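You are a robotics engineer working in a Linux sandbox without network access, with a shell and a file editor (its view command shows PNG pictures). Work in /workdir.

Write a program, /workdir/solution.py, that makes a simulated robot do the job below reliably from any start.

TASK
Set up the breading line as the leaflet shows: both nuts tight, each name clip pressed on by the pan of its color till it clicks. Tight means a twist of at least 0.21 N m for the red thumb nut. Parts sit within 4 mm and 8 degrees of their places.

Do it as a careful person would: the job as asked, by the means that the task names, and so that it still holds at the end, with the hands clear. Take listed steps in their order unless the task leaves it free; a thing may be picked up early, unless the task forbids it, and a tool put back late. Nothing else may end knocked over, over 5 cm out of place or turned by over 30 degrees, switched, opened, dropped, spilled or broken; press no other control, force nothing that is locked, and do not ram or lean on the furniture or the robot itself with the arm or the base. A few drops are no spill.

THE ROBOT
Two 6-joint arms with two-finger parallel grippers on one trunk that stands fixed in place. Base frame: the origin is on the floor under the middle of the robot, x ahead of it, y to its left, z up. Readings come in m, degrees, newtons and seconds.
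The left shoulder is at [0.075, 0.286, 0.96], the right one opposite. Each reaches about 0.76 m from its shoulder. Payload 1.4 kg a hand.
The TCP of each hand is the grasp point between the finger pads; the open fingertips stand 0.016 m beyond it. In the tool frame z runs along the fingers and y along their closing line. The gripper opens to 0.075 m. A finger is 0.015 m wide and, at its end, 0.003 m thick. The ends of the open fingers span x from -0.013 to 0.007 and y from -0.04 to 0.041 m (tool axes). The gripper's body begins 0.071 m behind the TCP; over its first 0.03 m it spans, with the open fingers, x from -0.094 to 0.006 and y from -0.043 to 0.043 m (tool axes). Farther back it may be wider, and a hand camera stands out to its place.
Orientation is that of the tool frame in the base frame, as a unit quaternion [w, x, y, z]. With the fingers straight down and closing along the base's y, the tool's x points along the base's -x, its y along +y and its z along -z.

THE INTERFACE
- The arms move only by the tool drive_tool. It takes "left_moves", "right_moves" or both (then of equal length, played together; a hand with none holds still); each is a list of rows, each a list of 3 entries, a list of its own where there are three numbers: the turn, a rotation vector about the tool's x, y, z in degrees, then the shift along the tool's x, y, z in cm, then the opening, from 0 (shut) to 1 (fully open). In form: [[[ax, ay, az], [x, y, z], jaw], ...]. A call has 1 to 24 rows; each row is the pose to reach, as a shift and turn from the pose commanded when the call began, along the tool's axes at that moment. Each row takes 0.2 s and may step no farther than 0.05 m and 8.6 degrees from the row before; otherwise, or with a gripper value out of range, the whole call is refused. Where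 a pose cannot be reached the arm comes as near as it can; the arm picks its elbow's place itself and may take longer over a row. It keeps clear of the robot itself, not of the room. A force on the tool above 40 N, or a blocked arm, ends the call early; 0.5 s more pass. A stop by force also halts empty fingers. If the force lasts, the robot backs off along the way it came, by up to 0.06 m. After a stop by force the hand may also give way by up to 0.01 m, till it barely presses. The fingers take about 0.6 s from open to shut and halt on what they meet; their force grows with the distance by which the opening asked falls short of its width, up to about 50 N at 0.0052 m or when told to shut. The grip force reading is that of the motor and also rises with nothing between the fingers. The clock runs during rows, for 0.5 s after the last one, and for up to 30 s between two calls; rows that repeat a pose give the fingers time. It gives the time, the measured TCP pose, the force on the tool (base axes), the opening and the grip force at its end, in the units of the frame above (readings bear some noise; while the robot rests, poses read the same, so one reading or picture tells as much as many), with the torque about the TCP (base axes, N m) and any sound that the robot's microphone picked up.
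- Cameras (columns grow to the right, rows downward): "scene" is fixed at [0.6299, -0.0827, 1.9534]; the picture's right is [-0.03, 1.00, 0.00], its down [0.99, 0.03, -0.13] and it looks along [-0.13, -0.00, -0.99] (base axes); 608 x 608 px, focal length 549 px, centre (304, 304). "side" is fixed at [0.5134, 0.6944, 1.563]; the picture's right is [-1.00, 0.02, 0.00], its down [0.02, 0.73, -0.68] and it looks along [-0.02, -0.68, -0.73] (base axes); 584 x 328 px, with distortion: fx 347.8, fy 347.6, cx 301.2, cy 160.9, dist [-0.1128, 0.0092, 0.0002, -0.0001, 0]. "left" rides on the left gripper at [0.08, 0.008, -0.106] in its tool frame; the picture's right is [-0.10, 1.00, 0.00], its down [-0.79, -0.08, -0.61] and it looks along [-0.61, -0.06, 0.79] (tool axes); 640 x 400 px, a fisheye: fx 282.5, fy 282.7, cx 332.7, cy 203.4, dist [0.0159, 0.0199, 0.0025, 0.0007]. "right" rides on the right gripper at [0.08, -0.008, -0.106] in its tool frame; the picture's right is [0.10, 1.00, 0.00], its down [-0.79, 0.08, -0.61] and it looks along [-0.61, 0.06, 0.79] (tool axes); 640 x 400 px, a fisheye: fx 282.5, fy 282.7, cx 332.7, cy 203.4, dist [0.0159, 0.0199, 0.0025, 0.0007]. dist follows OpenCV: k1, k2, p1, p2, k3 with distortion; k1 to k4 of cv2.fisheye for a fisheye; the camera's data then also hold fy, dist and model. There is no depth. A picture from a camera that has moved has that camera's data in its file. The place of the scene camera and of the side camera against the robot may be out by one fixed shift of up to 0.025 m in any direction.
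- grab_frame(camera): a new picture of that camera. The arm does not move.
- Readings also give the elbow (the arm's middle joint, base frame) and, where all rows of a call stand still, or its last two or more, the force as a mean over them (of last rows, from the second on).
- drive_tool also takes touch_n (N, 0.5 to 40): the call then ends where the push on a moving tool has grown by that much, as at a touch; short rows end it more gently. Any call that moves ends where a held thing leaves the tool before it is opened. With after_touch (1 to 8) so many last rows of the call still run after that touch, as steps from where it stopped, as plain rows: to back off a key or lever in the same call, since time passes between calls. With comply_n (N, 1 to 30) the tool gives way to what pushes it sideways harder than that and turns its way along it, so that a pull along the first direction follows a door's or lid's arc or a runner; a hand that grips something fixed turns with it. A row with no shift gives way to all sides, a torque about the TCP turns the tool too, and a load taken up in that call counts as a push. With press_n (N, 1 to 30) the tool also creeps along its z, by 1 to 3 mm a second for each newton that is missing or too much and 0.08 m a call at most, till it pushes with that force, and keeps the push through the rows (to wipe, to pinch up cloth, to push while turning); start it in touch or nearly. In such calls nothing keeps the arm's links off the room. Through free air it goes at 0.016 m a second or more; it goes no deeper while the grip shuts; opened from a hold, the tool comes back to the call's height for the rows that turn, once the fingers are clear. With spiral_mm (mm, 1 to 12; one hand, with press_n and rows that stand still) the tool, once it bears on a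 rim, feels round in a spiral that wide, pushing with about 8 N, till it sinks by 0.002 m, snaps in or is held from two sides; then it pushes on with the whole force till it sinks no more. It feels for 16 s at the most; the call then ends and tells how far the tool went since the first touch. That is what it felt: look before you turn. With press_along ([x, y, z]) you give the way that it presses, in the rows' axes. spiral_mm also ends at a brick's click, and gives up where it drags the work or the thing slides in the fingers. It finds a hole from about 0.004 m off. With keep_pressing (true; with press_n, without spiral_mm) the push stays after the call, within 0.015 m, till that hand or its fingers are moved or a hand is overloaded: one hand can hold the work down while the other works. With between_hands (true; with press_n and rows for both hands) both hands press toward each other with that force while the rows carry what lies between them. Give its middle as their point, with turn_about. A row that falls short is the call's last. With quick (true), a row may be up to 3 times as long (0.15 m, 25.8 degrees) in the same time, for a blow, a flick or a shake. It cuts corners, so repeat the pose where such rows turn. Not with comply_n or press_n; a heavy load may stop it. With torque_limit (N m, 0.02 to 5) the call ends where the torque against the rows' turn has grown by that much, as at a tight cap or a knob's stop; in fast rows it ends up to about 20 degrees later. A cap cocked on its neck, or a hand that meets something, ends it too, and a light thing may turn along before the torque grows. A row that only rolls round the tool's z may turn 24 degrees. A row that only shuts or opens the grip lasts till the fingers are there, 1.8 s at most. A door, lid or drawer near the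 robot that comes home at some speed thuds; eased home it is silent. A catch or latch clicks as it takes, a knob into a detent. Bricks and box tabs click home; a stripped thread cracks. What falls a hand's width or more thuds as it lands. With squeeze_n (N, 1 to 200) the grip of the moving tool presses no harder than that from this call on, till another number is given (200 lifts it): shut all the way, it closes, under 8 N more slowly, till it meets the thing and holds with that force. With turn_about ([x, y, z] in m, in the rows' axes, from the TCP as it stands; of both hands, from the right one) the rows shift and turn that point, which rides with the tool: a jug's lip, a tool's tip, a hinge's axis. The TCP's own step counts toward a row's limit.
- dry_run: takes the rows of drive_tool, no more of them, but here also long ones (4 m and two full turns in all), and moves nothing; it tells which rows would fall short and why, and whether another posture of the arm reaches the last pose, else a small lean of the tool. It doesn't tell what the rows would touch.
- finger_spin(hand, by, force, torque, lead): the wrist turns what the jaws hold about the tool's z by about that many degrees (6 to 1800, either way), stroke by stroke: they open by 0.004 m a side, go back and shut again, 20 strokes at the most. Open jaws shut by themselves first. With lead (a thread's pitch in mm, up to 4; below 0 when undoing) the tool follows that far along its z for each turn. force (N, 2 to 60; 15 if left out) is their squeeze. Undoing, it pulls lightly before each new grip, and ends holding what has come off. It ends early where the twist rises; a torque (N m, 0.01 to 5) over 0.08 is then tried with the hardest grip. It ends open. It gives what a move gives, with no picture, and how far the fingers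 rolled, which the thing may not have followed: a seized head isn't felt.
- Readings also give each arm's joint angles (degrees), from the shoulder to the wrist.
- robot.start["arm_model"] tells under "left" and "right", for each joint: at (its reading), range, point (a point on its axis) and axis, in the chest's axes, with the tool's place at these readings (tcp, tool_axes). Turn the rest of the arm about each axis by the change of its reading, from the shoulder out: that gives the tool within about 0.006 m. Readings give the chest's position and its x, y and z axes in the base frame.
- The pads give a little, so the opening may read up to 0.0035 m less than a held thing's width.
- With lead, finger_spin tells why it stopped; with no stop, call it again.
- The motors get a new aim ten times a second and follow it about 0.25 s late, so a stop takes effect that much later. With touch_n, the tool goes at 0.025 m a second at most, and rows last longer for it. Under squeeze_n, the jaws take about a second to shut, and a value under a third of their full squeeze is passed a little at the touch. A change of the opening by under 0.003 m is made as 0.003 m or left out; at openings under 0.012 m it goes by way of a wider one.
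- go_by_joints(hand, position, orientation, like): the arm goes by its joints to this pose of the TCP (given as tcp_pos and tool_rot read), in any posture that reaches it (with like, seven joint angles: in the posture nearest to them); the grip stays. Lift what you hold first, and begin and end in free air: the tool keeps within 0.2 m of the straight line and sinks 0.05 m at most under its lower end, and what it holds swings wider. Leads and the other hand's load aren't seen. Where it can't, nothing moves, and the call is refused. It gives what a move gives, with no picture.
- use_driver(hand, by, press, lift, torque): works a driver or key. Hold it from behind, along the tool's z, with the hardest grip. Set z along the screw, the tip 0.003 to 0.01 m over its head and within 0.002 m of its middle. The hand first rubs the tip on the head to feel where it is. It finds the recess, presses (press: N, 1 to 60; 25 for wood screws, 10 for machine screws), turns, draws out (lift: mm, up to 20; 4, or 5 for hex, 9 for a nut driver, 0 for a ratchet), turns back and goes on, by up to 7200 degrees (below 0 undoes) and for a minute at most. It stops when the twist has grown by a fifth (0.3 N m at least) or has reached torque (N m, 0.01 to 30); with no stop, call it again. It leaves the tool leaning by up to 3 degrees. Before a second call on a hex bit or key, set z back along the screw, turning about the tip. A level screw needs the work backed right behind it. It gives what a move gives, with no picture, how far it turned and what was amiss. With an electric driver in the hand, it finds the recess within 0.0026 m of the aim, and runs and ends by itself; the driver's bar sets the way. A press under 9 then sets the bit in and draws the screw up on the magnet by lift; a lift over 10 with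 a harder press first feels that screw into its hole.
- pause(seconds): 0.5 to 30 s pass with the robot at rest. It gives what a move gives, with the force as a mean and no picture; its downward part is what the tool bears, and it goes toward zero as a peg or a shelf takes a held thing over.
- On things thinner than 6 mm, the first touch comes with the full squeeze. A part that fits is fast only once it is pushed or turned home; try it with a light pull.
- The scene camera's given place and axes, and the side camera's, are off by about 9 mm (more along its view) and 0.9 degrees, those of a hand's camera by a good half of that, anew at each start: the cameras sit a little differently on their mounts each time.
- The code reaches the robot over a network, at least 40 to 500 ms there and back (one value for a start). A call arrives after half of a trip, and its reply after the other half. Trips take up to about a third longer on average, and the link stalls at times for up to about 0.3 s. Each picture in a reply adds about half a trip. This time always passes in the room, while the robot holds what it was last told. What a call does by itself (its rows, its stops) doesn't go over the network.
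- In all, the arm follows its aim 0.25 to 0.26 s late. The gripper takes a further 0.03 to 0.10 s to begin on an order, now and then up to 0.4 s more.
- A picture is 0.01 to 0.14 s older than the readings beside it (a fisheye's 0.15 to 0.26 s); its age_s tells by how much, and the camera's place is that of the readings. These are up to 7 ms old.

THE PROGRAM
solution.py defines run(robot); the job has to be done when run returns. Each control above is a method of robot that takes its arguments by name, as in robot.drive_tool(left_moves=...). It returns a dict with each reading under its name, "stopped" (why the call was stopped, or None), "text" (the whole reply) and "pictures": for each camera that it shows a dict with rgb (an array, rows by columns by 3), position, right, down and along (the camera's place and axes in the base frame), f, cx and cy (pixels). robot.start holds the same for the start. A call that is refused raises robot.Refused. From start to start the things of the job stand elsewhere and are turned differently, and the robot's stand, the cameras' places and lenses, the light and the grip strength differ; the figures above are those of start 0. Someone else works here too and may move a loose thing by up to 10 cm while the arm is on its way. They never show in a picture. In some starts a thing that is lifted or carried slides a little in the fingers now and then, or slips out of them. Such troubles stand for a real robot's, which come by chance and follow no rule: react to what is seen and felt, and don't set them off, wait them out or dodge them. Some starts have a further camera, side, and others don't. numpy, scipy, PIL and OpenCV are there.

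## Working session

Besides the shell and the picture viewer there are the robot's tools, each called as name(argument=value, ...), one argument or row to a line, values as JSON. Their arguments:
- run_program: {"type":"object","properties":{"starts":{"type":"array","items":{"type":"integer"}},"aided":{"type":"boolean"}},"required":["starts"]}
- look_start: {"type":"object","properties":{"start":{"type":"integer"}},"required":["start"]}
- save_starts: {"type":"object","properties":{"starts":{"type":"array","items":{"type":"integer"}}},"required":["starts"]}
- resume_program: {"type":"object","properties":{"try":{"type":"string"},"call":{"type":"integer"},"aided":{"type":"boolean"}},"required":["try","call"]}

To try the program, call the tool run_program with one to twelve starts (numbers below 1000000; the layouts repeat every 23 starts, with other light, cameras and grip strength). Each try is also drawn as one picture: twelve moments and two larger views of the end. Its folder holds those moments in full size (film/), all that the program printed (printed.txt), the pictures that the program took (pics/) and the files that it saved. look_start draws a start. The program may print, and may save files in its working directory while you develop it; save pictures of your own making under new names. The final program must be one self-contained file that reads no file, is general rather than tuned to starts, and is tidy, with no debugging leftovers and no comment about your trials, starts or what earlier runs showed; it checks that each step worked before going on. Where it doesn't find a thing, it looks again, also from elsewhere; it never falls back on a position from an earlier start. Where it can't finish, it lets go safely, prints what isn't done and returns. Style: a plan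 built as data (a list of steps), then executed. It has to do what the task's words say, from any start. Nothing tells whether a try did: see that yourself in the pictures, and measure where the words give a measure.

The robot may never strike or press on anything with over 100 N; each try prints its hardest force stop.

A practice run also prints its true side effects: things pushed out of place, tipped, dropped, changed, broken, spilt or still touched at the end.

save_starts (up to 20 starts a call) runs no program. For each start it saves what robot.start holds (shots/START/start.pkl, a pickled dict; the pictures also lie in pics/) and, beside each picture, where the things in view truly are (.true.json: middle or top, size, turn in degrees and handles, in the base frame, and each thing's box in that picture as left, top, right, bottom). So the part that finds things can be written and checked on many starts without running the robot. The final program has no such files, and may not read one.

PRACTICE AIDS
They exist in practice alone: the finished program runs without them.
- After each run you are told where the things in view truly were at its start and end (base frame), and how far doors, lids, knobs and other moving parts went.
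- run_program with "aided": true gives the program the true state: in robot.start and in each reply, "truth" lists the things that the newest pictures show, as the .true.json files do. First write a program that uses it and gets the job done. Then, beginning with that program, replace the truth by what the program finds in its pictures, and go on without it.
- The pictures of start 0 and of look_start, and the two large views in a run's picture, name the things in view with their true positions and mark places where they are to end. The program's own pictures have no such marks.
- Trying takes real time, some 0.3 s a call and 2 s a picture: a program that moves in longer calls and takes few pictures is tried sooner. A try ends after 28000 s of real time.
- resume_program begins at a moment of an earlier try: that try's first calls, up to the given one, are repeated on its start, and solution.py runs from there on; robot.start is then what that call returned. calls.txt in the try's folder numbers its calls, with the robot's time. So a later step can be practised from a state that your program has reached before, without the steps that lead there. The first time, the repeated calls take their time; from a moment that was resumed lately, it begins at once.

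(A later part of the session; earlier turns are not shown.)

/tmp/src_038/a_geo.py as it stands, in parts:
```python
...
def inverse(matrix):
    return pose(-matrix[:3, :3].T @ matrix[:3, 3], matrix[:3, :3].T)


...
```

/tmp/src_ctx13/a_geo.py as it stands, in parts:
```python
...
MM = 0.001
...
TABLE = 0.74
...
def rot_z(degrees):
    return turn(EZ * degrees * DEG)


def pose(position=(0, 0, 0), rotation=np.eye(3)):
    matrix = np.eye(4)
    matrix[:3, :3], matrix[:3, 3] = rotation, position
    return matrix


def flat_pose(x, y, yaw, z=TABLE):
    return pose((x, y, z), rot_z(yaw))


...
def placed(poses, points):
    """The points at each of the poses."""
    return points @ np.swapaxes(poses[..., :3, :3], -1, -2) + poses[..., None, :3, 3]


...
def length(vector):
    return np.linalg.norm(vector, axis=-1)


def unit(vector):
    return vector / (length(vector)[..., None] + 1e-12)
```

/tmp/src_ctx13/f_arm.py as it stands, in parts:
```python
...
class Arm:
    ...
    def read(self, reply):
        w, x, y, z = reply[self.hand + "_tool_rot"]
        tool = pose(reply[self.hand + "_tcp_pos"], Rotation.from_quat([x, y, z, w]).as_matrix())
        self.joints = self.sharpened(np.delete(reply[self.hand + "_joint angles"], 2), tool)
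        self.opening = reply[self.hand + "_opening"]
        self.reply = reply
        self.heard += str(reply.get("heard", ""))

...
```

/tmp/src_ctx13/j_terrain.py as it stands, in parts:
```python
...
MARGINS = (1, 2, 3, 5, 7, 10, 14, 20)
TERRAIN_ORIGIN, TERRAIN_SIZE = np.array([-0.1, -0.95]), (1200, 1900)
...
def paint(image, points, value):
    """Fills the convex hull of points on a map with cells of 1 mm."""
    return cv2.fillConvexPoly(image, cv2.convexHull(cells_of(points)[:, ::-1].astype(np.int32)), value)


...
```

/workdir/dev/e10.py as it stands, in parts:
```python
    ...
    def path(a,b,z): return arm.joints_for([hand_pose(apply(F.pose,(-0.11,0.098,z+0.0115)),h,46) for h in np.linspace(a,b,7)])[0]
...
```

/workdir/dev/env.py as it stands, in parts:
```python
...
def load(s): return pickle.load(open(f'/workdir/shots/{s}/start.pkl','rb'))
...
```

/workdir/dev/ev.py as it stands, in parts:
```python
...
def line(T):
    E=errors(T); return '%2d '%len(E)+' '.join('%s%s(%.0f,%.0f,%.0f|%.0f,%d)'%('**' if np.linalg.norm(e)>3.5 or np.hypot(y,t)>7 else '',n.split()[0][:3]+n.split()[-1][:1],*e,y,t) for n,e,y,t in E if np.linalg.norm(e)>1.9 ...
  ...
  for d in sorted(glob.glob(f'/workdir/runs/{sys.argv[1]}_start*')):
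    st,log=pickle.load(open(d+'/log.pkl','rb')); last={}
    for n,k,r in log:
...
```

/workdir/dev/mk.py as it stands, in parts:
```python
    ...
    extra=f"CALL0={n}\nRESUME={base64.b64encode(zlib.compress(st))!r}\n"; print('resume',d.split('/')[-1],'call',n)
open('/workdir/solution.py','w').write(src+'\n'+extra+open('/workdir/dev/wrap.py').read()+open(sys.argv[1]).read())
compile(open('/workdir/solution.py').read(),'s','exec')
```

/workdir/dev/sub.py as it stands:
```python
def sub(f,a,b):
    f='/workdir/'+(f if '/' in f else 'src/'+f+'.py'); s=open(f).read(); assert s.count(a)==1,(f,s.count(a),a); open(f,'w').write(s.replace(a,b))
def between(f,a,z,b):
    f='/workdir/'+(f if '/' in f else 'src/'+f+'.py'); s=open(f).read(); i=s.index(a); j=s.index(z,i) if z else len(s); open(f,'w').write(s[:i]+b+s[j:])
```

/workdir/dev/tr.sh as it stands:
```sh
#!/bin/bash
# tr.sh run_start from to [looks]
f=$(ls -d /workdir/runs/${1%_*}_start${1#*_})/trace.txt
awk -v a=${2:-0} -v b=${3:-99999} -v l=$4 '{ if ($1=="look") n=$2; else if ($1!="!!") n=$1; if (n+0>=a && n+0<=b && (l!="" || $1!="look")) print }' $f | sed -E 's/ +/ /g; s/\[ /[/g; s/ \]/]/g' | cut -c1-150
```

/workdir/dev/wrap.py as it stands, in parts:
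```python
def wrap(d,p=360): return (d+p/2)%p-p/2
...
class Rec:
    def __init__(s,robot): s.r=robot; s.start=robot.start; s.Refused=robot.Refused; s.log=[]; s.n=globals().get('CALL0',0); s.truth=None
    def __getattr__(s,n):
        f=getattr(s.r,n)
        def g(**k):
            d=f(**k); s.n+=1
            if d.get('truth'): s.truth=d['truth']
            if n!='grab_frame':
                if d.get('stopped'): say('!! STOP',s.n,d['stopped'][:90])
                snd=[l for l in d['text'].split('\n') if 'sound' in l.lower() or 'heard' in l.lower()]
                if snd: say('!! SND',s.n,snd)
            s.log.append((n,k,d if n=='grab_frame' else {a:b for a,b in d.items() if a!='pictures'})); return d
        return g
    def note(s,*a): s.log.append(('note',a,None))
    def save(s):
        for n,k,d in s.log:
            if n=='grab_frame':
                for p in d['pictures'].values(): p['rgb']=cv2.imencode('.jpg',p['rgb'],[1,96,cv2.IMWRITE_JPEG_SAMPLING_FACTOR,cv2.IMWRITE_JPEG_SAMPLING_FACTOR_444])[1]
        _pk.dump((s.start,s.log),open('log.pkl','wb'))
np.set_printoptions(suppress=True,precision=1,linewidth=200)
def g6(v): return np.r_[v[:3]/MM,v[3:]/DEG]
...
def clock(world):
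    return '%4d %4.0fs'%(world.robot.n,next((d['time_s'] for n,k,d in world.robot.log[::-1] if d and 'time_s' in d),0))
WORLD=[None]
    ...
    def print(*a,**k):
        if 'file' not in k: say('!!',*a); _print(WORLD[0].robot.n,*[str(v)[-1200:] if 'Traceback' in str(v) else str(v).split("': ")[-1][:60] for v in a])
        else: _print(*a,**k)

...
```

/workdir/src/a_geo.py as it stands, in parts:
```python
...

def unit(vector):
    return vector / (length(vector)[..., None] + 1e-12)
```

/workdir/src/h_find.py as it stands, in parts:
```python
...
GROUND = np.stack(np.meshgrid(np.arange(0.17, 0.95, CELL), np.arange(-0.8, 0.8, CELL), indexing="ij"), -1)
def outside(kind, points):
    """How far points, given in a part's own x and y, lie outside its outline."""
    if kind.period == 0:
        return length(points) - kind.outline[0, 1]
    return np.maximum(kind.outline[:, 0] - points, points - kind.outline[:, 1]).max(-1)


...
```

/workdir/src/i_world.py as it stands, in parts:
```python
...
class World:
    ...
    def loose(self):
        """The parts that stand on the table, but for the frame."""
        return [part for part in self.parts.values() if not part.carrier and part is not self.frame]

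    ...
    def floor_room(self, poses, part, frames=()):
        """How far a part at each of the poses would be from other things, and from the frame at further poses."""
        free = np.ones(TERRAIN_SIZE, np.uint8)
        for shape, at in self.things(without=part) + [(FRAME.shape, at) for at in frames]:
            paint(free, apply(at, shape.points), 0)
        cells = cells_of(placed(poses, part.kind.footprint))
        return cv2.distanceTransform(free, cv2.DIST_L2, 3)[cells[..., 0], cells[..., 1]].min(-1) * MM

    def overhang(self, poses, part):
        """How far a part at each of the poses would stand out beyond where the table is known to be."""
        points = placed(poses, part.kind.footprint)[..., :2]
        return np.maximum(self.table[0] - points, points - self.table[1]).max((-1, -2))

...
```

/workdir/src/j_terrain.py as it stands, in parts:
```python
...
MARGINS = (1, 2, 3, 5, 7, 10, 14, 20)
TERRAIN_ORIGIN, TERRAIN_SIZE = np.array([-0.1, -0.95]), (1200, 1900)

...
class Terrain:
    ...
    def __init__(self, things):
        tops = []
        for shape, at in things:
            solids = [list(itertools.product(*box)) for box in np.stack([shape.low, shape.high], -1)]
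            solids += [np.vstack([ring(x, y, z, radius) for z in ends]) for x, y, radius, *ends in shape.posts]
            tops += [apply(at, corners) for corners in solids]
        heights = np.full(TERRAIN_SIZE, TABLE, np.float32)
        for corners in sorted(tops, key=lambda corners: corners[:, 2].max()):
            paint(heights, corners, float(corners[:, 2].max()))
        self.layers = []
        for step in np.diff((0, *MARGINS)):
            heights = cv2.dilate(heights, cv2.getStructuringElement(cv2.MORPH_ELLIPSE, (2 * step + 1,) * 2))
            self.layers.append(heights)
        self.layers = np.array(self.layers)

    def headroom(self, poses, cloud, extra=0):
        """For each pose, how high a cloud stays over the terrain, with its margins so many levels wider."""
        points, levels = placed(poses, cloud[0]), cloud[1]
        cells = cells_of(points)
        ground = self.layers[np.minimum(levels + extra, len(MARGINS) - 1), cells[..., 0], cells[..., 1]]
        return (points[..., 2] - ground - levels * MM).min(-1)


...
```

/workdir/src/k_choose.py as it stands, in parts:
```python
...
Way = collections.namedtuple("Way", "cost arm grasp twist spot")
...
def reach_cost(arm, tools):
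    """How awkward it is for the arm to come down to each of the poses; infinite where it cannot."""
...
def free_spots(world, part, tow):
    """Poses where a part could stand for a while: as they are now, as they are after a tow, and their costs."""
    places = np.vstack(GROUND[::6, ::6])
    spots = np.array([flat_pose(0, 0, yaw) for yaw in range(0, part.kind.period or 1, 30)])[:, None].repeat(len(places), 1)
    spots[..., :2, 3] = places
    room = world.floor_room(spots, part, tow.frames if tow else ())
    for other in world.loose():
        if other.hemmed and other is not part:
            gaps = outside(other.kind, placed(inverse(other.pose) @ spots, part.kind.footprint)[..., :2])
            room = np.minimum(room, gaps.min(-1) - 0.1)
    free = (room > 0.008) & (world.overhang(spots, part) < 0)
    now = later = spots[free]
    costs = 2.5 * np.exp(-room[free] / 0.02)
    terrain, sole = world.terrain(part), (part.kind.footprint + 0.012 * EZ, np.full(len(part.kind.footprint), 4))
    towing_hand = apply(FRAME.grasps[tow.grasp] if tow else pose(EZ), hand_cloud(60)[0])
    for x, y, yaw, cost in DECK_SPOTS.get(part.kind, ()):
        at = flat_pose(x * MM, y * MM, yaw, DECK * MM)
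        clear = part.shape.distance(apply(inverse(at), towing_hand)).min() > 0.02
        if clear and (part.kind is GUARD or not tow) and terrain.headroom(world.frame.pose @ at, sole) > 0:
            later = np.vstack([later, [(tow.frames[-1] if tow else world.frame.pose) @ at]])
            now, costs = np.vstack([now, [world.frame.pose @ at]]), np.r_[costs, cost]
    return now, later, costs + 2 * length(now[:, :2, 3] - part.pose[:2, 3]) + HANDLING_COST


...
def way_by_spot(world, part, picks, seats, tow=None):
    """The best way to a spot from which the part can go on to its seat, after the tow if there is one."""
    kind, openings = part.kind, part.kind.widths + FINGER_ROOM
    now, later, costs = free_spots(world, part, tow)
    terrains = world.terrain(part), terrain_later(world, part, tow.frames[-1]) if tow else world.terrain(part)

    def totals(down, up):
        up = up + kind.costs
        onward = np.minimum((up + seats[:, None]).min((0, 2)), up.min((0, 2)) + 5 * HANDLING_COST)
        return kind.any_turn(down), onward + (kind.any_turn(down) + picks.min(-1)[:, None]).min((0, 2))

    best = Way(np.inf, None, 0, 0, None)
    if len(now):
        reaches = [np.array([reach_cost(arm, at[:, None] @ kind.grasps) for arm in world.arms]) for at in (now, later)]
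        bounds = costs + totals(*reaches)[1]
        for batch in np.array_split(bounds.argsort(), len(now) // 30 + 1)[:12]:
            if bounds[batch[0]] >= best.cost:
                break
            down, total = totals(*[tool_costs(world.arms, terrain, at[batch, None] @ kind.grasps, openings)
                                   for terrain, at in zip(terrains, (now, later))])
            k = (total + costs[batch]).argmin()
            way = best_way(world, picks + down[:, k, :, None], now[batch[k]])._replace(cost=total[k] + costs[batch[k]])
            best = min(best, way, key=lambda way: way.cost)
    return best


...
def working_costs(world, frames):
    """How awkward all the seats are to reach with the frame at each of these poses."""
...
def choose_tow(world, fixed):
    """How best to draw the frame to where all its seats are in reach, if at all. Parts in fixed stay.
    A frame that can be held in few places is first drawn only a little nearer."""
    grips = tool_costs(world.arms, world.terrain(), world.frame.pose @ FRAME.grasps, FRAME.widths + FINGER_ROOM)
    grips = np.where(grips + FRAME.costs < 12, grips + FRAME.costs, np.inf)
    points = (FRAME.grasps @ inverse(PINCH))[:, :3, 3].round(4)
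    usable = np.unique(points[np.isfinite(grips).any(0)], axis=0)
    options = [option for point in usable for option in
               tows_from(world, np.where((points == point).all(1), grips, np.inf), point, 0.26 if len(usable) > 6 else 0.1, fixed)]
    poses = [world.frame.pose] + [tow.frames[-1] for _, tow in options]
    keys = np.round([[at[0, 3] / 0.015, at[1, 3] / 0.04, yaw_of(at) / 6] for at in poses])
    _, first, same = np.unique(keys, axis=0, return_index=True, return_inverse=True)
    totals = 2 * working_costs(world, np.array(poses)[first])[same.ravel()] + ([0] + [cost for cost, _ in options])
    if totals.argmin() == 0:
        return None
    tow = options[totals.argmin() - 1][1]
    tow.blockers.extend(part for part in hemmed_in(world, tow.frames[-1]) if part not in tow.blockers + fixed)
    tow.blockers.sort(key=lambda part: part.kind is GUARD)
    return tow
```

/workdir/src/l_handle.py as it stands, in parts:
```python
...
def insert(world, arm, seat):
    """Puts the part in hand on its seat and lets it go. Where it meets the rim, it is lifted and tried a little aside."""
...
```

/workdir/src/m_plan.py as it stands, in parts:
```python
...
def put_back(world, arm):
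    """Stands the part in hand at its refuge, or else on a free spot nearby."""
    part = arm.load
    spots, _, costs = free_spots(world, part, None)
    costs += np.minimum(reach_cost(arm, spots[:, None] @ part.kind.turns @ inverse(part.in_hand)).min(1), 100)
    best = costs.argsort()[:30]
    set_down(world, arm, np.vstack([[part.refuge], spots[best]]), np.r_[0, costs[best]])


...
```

```bash
cd /workdir; export OMP_NUM_THREADS=1 OPENBLAS_NUM_THREADS=1; cat > /tmp/e3.py <<'E'
exec(open('/workdir/dev/sub.py').read())
sub('a_geo','''def unit(vector):
    return vector / (length(vector)[..., None] + 1e-12)
''','''def unit(vector):
    return vector / (length(vector)[..., None] + 1e-12)


def batched(function, items, size):
    """The function's results for a long array, which it takes in pieces to save memory."""
    return np.concatenate([function(items[first:first + size]) for first in range(0, len(items), size)])
''')
between('j_terrain','        heights = np.full(TERRAIN_SIZE','    def headroom','''        heights = np.zeros(TERRAIN_SIZE, np.uint16)
        for corners in sorted(tops, key=lambda corners: corners[:, 2].max()):
            paint(heights, corners, round((corners[:, 2].max() - TABLE) / HEIGHT_STEP))
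        self.layers = np.empty((len(MARGINS), *TERRAIN_SIZE), np.uint16)
        for layer, step in zip(self.layers, np.diff((0, *MARGINS))):
            layer[:] = heights = cv2.dilate(heights, cv2.getStructuringElement(cv2.MORPH_ELLIPSE, (2 * step + 1,) * 2))

''')
sub('j_terrain','return (points[..., 2] - ground - levels * MM).min(-1)','return (points[..., 2] - TABLE - ground * HEIGHT_STEP - levels * MM).min(-1)')
sub('j_terrain','TERRAIN_ORIGIN, TERRAIN_SIZE = np.array([-0.1, -0.95]), (1200, 1900)','TERRAIN_ORIGIN, TERRAIN_SIZE, HEIGHT_STEP = np.array([-0.1, -0.95]), (1200, 1900), 0.1 * MM')
between('k_choose','    places = np.vstack(GROUND[::6','    now = later = spots[free]','''    def room_at(spots):
        rooms = [world.floor_room(spots, part, tow.frames if tow else ())]
        rooms += [outside(other.kind, placed(inverse(other.pose) @ spots, part.kind.footprint)[..., :2]).min(-1) - 0.1
                  for other in world.loose() if other.hemmed and other is not part]
        return np.min(rooms, 0) * (world.overhang(spots, part) < 0)

    spots = np.array([flat_pose(x, y, 0) for x, y in np.vstack(GROUND[::6, ::6])])
    spots = np.vstack([spots @ pose(rotation=rot_z(yaw)) for yaw in range(0, part.kind.period or 1, 30)])
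    room = batched(room_at, spots, 3000)
    free = room > 0.008
''')
sub('k_choose','''        reaches = [np.array([reach_cost(arm, at[:, None] @ kind.grasps) for arm in world.arms]) for at in (now, later)]
        bounds = costs + totals(*reaches)[1]
''','''        bounds = costs + batched(bounds_at, np.stack([now, later], 1), 100)
''')
sub('k_choose','''    best = Way(np.inf, None''','''    def bounds_at(spots):
        return totals(*[np.array([reach_cost(arm, spots[:, k, None] @ kind.grasps) for arm in world.arms]) for k in (0, 1)])[1]

    best = Way(np.inf, None''')
sub('k_choose','totals = 2 * working_costs(world, np.array(poses)[first])[same.ravel()] + ([0] + [cost for cost, _ in options])','''working = batched(functools.partial(working_costs, world), np.array(poses)[first], 40)
    totals = 2 * working[same.ravel()] + ([0] + [cost for cost, _ in options])''')
sub('m_plan','costs += np.minimum(reach_cost(arm, spots[:, None] @ part.kind.turns @ inverse(part.in_hand)).min(1), 100)','costs += np.minimum(reach_cost(arm, spots[:, None] @ part.kind.turns @ inverse(part.in_hand)).min(1), 100)')
E
python /tmp/e3.py; python dev/t_mem.py
python - <<'E'
s=open('/workdir/dev/wrap.py').read()
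s=s.replace("s.log.append((n,k,d if n=='grab_frame' else {a:b for a,b in d.items() if a!='pictures'})); return d",
"s.log.append(_z.compress(_pk.dumps((n,k,dict(d,pictures={c:dict(p,rgb=cv2.imencode('.jpg',p['rgb'],[1,96,cv2.IMWRITE_JPEG_SAMPLING_FACTOR,cv2.IMWRITE_JPEG_SAMPLING_FACTOR_444])[1]) for c,p in d['pictures'].items()}) if n=='grab_frame' else {a:b for a,b in d.items() if a!='pictures'})),1)); s.time=d.get('time_s',getattr(s,'time',0)); return d")
s=s.replace("s.log.append(('note',a,None))","s.log.append(_z.compress(_pk.dumps(('note',a,None))))")
i=s.index("        for n,k,d in s.log:"); j=s.index("np.set_printoptions")
s=s[:i]+"        _pk.dump((s.start,[_pk.loads(_z.decompress(l)) for l in s.log]),open('log.pkl','wb'))\n"+s[j:]
s=s.replace("next((d['time_s'] for n,k,d in world.robot.log[::-1] if d and 'time_s' in d),0)","world.robot.time").replace("s.truth=None\n","s.truth=None; s.time=0\n")
open('/workdir/dev/wrap.py','w').write(s)
E
python dev/ev.py 050 2>&1 | head -3; for s in 302 303 306 309 313 317 318 319 320 321; do python -c "
import sys,pickle;sys.path.insert(0,'dev');import ev
st,log=pickle.load(open('runs/050_start$s/log.pkl','rb')); last={}
for n,k,r in log:
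    if r and r.get('truth'):
        by={}
        for o in r['truth']: by.setdefault(o['name'],[]).append(o)
        last.update({a:b for a,b in by.items() if len(b)>=len(last.get(a,[]))})
print($s,ev.line(sum(last.values(),[]))[:250])"; done; sed -i "s|    st,log=pickle.load(open(d+'/log.pkl','rb')); last={}|    if not glob.glob(d+'/log.pkl'): continue\n    st,log=pickle.load(open(d+'/log.pkl','rb')); last={}|" dev/ev.py
```

```text
import 148
terrain 43 MB 0.0s
spots 46 MB 0.5s
spots guard 49 MB 0.9s
pick 44 MB 0.1s
seat 74 MB 0.1s
byspot 123 MB 1.6s
20.20756488457389
seat_tools 87 MB 1.4s
tow 60 MB 15.1s
(np.int64(117), array([-0.19,  0.  ,  0.  ]))
survey 196 MB 18.4s
look 45 MB 2.2s
likeliest 42 MB 2.2s
356
Traceback (most recent call last):
  File "/workdir/dev/ev.py", line 26, in <module>
    st,log=pickle.load(open(d+'/log.pkl','rb')); last={}
302 15 
303 15 **whip(-200,144,-11|-63,0) **yelp(-260,350,-11|84,0) **orap(-403,-37,-11|88,0) **sifg(411,263,-15|-5,0) **drag(350,101,-15|-78,0) **drib(402,263,-50|-38,0) **drib(458,82,-50|-76,0) **forc(215,-53,-6|0,0) **splg(-182,56,-58|90,0) **stac(614,22,-58|
306 15 
309 15 forc(-2,1,0|0,0)
313 15 
317 15 
318 15 
319 15 
320 15 sifg(-1,2,0|-0,0) drag(-2,-1,0|2,0) **forc(169,-78,-28|0,90)
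321 15 
```

```bash
cd /workdir; dev/tr.sh 050_303 100 204 l | cut -c1-135 | tail -34; echo; dev/tr.sh 050_321 975 1010 l | cut -c1-135;  echo; dev/tr.sh 050_306 340 370 l| cut -c1-135; echo; dev/tr.sh 050_318 1040 1070 l| cut -c1-135
```

```text
 141 357s tow_frame left p28 h12 from 0.605 0.066 -90 to 0.454 0.067 -89
 look 144 [1.6 2.4 1.4 0.3 -0.2 0.2] frame 0.58/524 frame 0.58/524
 look 149 [0.7 0.7 0.2 0.1 -0.2 0.1] frame 0.59/489 frame 0.59/489
 look 153 [0.5 0.4 -0.1 0. -0.2 0.1] frame 0.57/450 frame 0.57/450
 look 176 [-0.5 0.7 1.7 0.5 0.1 0.3] frame 0.61/507 frame 0.61/507
 176 428s tow_frame -> 0.459 0.070 -87.8 0.61 TRUE 0.448 0.085 -88
 look 178 [0.6 -1.5 -0.1 -0.3 -0.2 -0.1] frame 0.67/654 frame 0.67/654
 178 438s look_down_on -> 
 178 438s check_guard -> guard (-170.9 58.4 z57.6 yaw-89.7 tilt0.5) 0.33/190 TRUE(-182 156 z0 yaw90 tilt0)
 178 438s move guard left p10 h2 t0 cost 8.9 seat
 look 180 [0.7 -2. 1. -0.3 -0.1 0.1] frame 0.60/381 guard 0.33/185
 look 183 [0.3 -1.9 0.9 -0.2 -0.1 0.] frame 0.58/369 guard 0.32/184
 look 186 [0.2 -0.6 0.6 -0.2 -0.1 0.2] frame 0.54/366 guard 0.29/183
!! Trouble in 'set the splash guard on its studs': the guard is not where it was expected
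 186 462s recover 
 192 475s hunt guard
 193 475s lay guard (47 -136 z39 yaw-0 tilt0)
 look 196 [0.7 -0.3 -1.9 0.3 -0.1 -0.1] frame 0.63/689 guard 0.29/183
 196 494s look_down_on -> 
 196 494s lay guard (2 -105 z79 yaw2 tilt59)
 look 198 [0.5 0. 0.1 0.1 0. -0.1] frame 0.61/584 guard 0.29/183
 198 507s look_down_on -> 
 198 507s lay guard (-1 -103 z74 yaw-2 tilt59)
 look 200 [-0.8 -0.4 -1.8 0.3 -0.1 -0.2] frame 0.64/670 guard 0.29/183
 200 523s look_down_on -> 
 200 523s lay guard (-15 -104 z78 yaw-3 tilt60)
 look 202 [0.8 0.2 0.3 0.1 -0. 0.] frame 0.70/596 guard 0.29/183
 202 540s look_down_on -> 
 202 540s lay guard (-3 -103 z74 yaw-1 tilt60)
 look 204 [0.1 -0.2 -0.7 0.2 -0.1 -0.1] frame 0.71/672 guard 0.29/183
 204 561s look_down_on -> 
 204 561s lay guard (10 -110 z88 yaw-7 tilt63)
!! Trouble in 'set the splash guard on its studs': the guard is nowhere to be seen
 204 561s recover 

 look 978 [-2. 2.9 -1.8 0.2 0.3 0.1] frame 0.56/42 sifting grid 0.74/624
 look 988 [-1.4 2.4 0.2 0.2 0.1 0.] frame 0.66/28 sifting grid 0.55/627
!! STOP 998 stopped in row 9 (right hand): the force on the tool passed its limit at 75 N (the reading
!! Trouble in 'lay the grids in their pans': the right arm was stopped: stopped in row 9 (right hand): the force on the tool passed its
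 999 2568s recover 
1005 2580s recover -> 0.72 0.72 0.77 0.76 0.87 0.86 0.80 0.71
1005 2580s move draining grid right p35 h2 t0 cost 5.7 seat
 look 1008 [-3.2 2.7 -0.9 -0.4 0.4 0.5] frame 0.66/33 draining grid 0.73/427

 look 341 [-0.3 0.4 -1.3 0.1 0.1 -0.] frame 0.59/528 nut 1 0.67/65
 look 344 [-0.2 0.7 -0.6 0.1 0.1 0.1] frame 0.60/530 nut 1 0.69/66
 look 354 [0.6 1.5 1.3 -0.1 -0.2 0.2] frame 0.61/542 nut 1 0.67/65
!! STOP 361 stopped in row 8 (left hand): the force on the tool passed its limit at 46 N (the readings
!! Trouble in 'tighten the thumb nuts': the left arm was stopped: stopped in row 8 (left hand): the force on the tool passed its limit 
 362 884s recover 
 368 898s recover -> 0.87 0.78 0.81 0.78 0.73 0.79 0.77 0.69 0.80 0.91 0.84
 368 898s screw_down nut 1

1042 2635s stroke left T 0.05 o26.5 TRUE(-111 97 z65 yaw-160 tilt0)
1048 2655s stroke left T 0.05 o26.6 TRUE(-111 97 z64 yaw108 tilt0)
1054 2676s stroke left T 0.11 o26.6 TRUE(-111 97 z64 yaw17 tilt0)
!! STOP 1060 stopped in row 2 (left hand): the held thing left the tool; the commanded pose is now the 
!! Trouble in 'tighten the thumb nuts': the left arm was stopped: stopped in row 2 (left hand): the held thing left the tool; the comma
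1061 2697s recover 
1066 2712s recover -> 0.84 0.80 0.78 0.71 0.72 0.80 0.79 0.72 0.82 0.89 0.63
1066 2712s screw_down nut 1
 look 1069 [-0.7 -1.6 0.1 -0.6 0.1 -0.1] frame 0.63/572 nut 1 0.68/59
```

```bash
cd /workdir && ls && wc -l src/*.py && ls dev && cp -r src /tmp/src_ctx14_start
```

```text
cams.pkl
crop.py
dev
fits6.pkl
leaf.pkl
mo.py
mont.py
pics
rect.py
runs
scenes.pkl
shots
solution.py
src
start0
t.py
v
    96 src/a_geo.py
    98 src/b_shapes.py
    54 src/c_kin.py
   226 src/d_view.py
    49 src/e_gripper.py
   246 src/f_arm.py
   134 src/g_parts.py
   122 src/h_find.py
   186 src/i_world.py
    52 src/j_terrain.py
    78 src/j_u_lost.py
   266 src/k_choose.py
   330 src/l_handle.py
   297 src/m_plan.py
  2234 total
_m.py
_s.py
cam.py
chain.py
close.py
dims.py
dims2.py
dims3.py
drop.py
e1.py
e10.py
e11.py
e12.py
e13.py
e2.py
e3.py
e4.py
e5.py
e6.py
e7.py
e8.py
e9.py
env.py
errs.py
ev.py
fingerfit.py
fits.py
fl.py
full.py
fv.py
jl.py
kin.py
layouts.py
mk.py
mk_surv.py
models.py
offline.py
plot.py
raw.py
replay.py
short.py
smoke.py
sub.py
t_143.py
t_145.py
t_146.py
t_ci.py
t_contact.py
t_cup2.py
t_cup3.py
t_cup4.py
t_face.py
t_fast.py
t_find.py
t_fric.py
t_fric2.py
t_grid.py
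t_grid2.py
t_h0.py
t_h1.py
t_hf.py
t_insp.py
t_insp2.py
t_j.py
t_lock.py
t_lock2.py
t_look.py
t_mem.py
t_person.py
t_piv.py
t_plan.py
t_rel.py
t_room.py
t_scan.py
t_slip.py
t_slips.py
t_str.py
t_surv.py
t_surv2.py
t_surv3.py
t_survey.py
t_sv.py
t_tow.py
t_track.py
t_var.py
t_x.py
tr.sh
tx.py
wrap.py
x1.py
x2.py
x3.py
xlib.py
```

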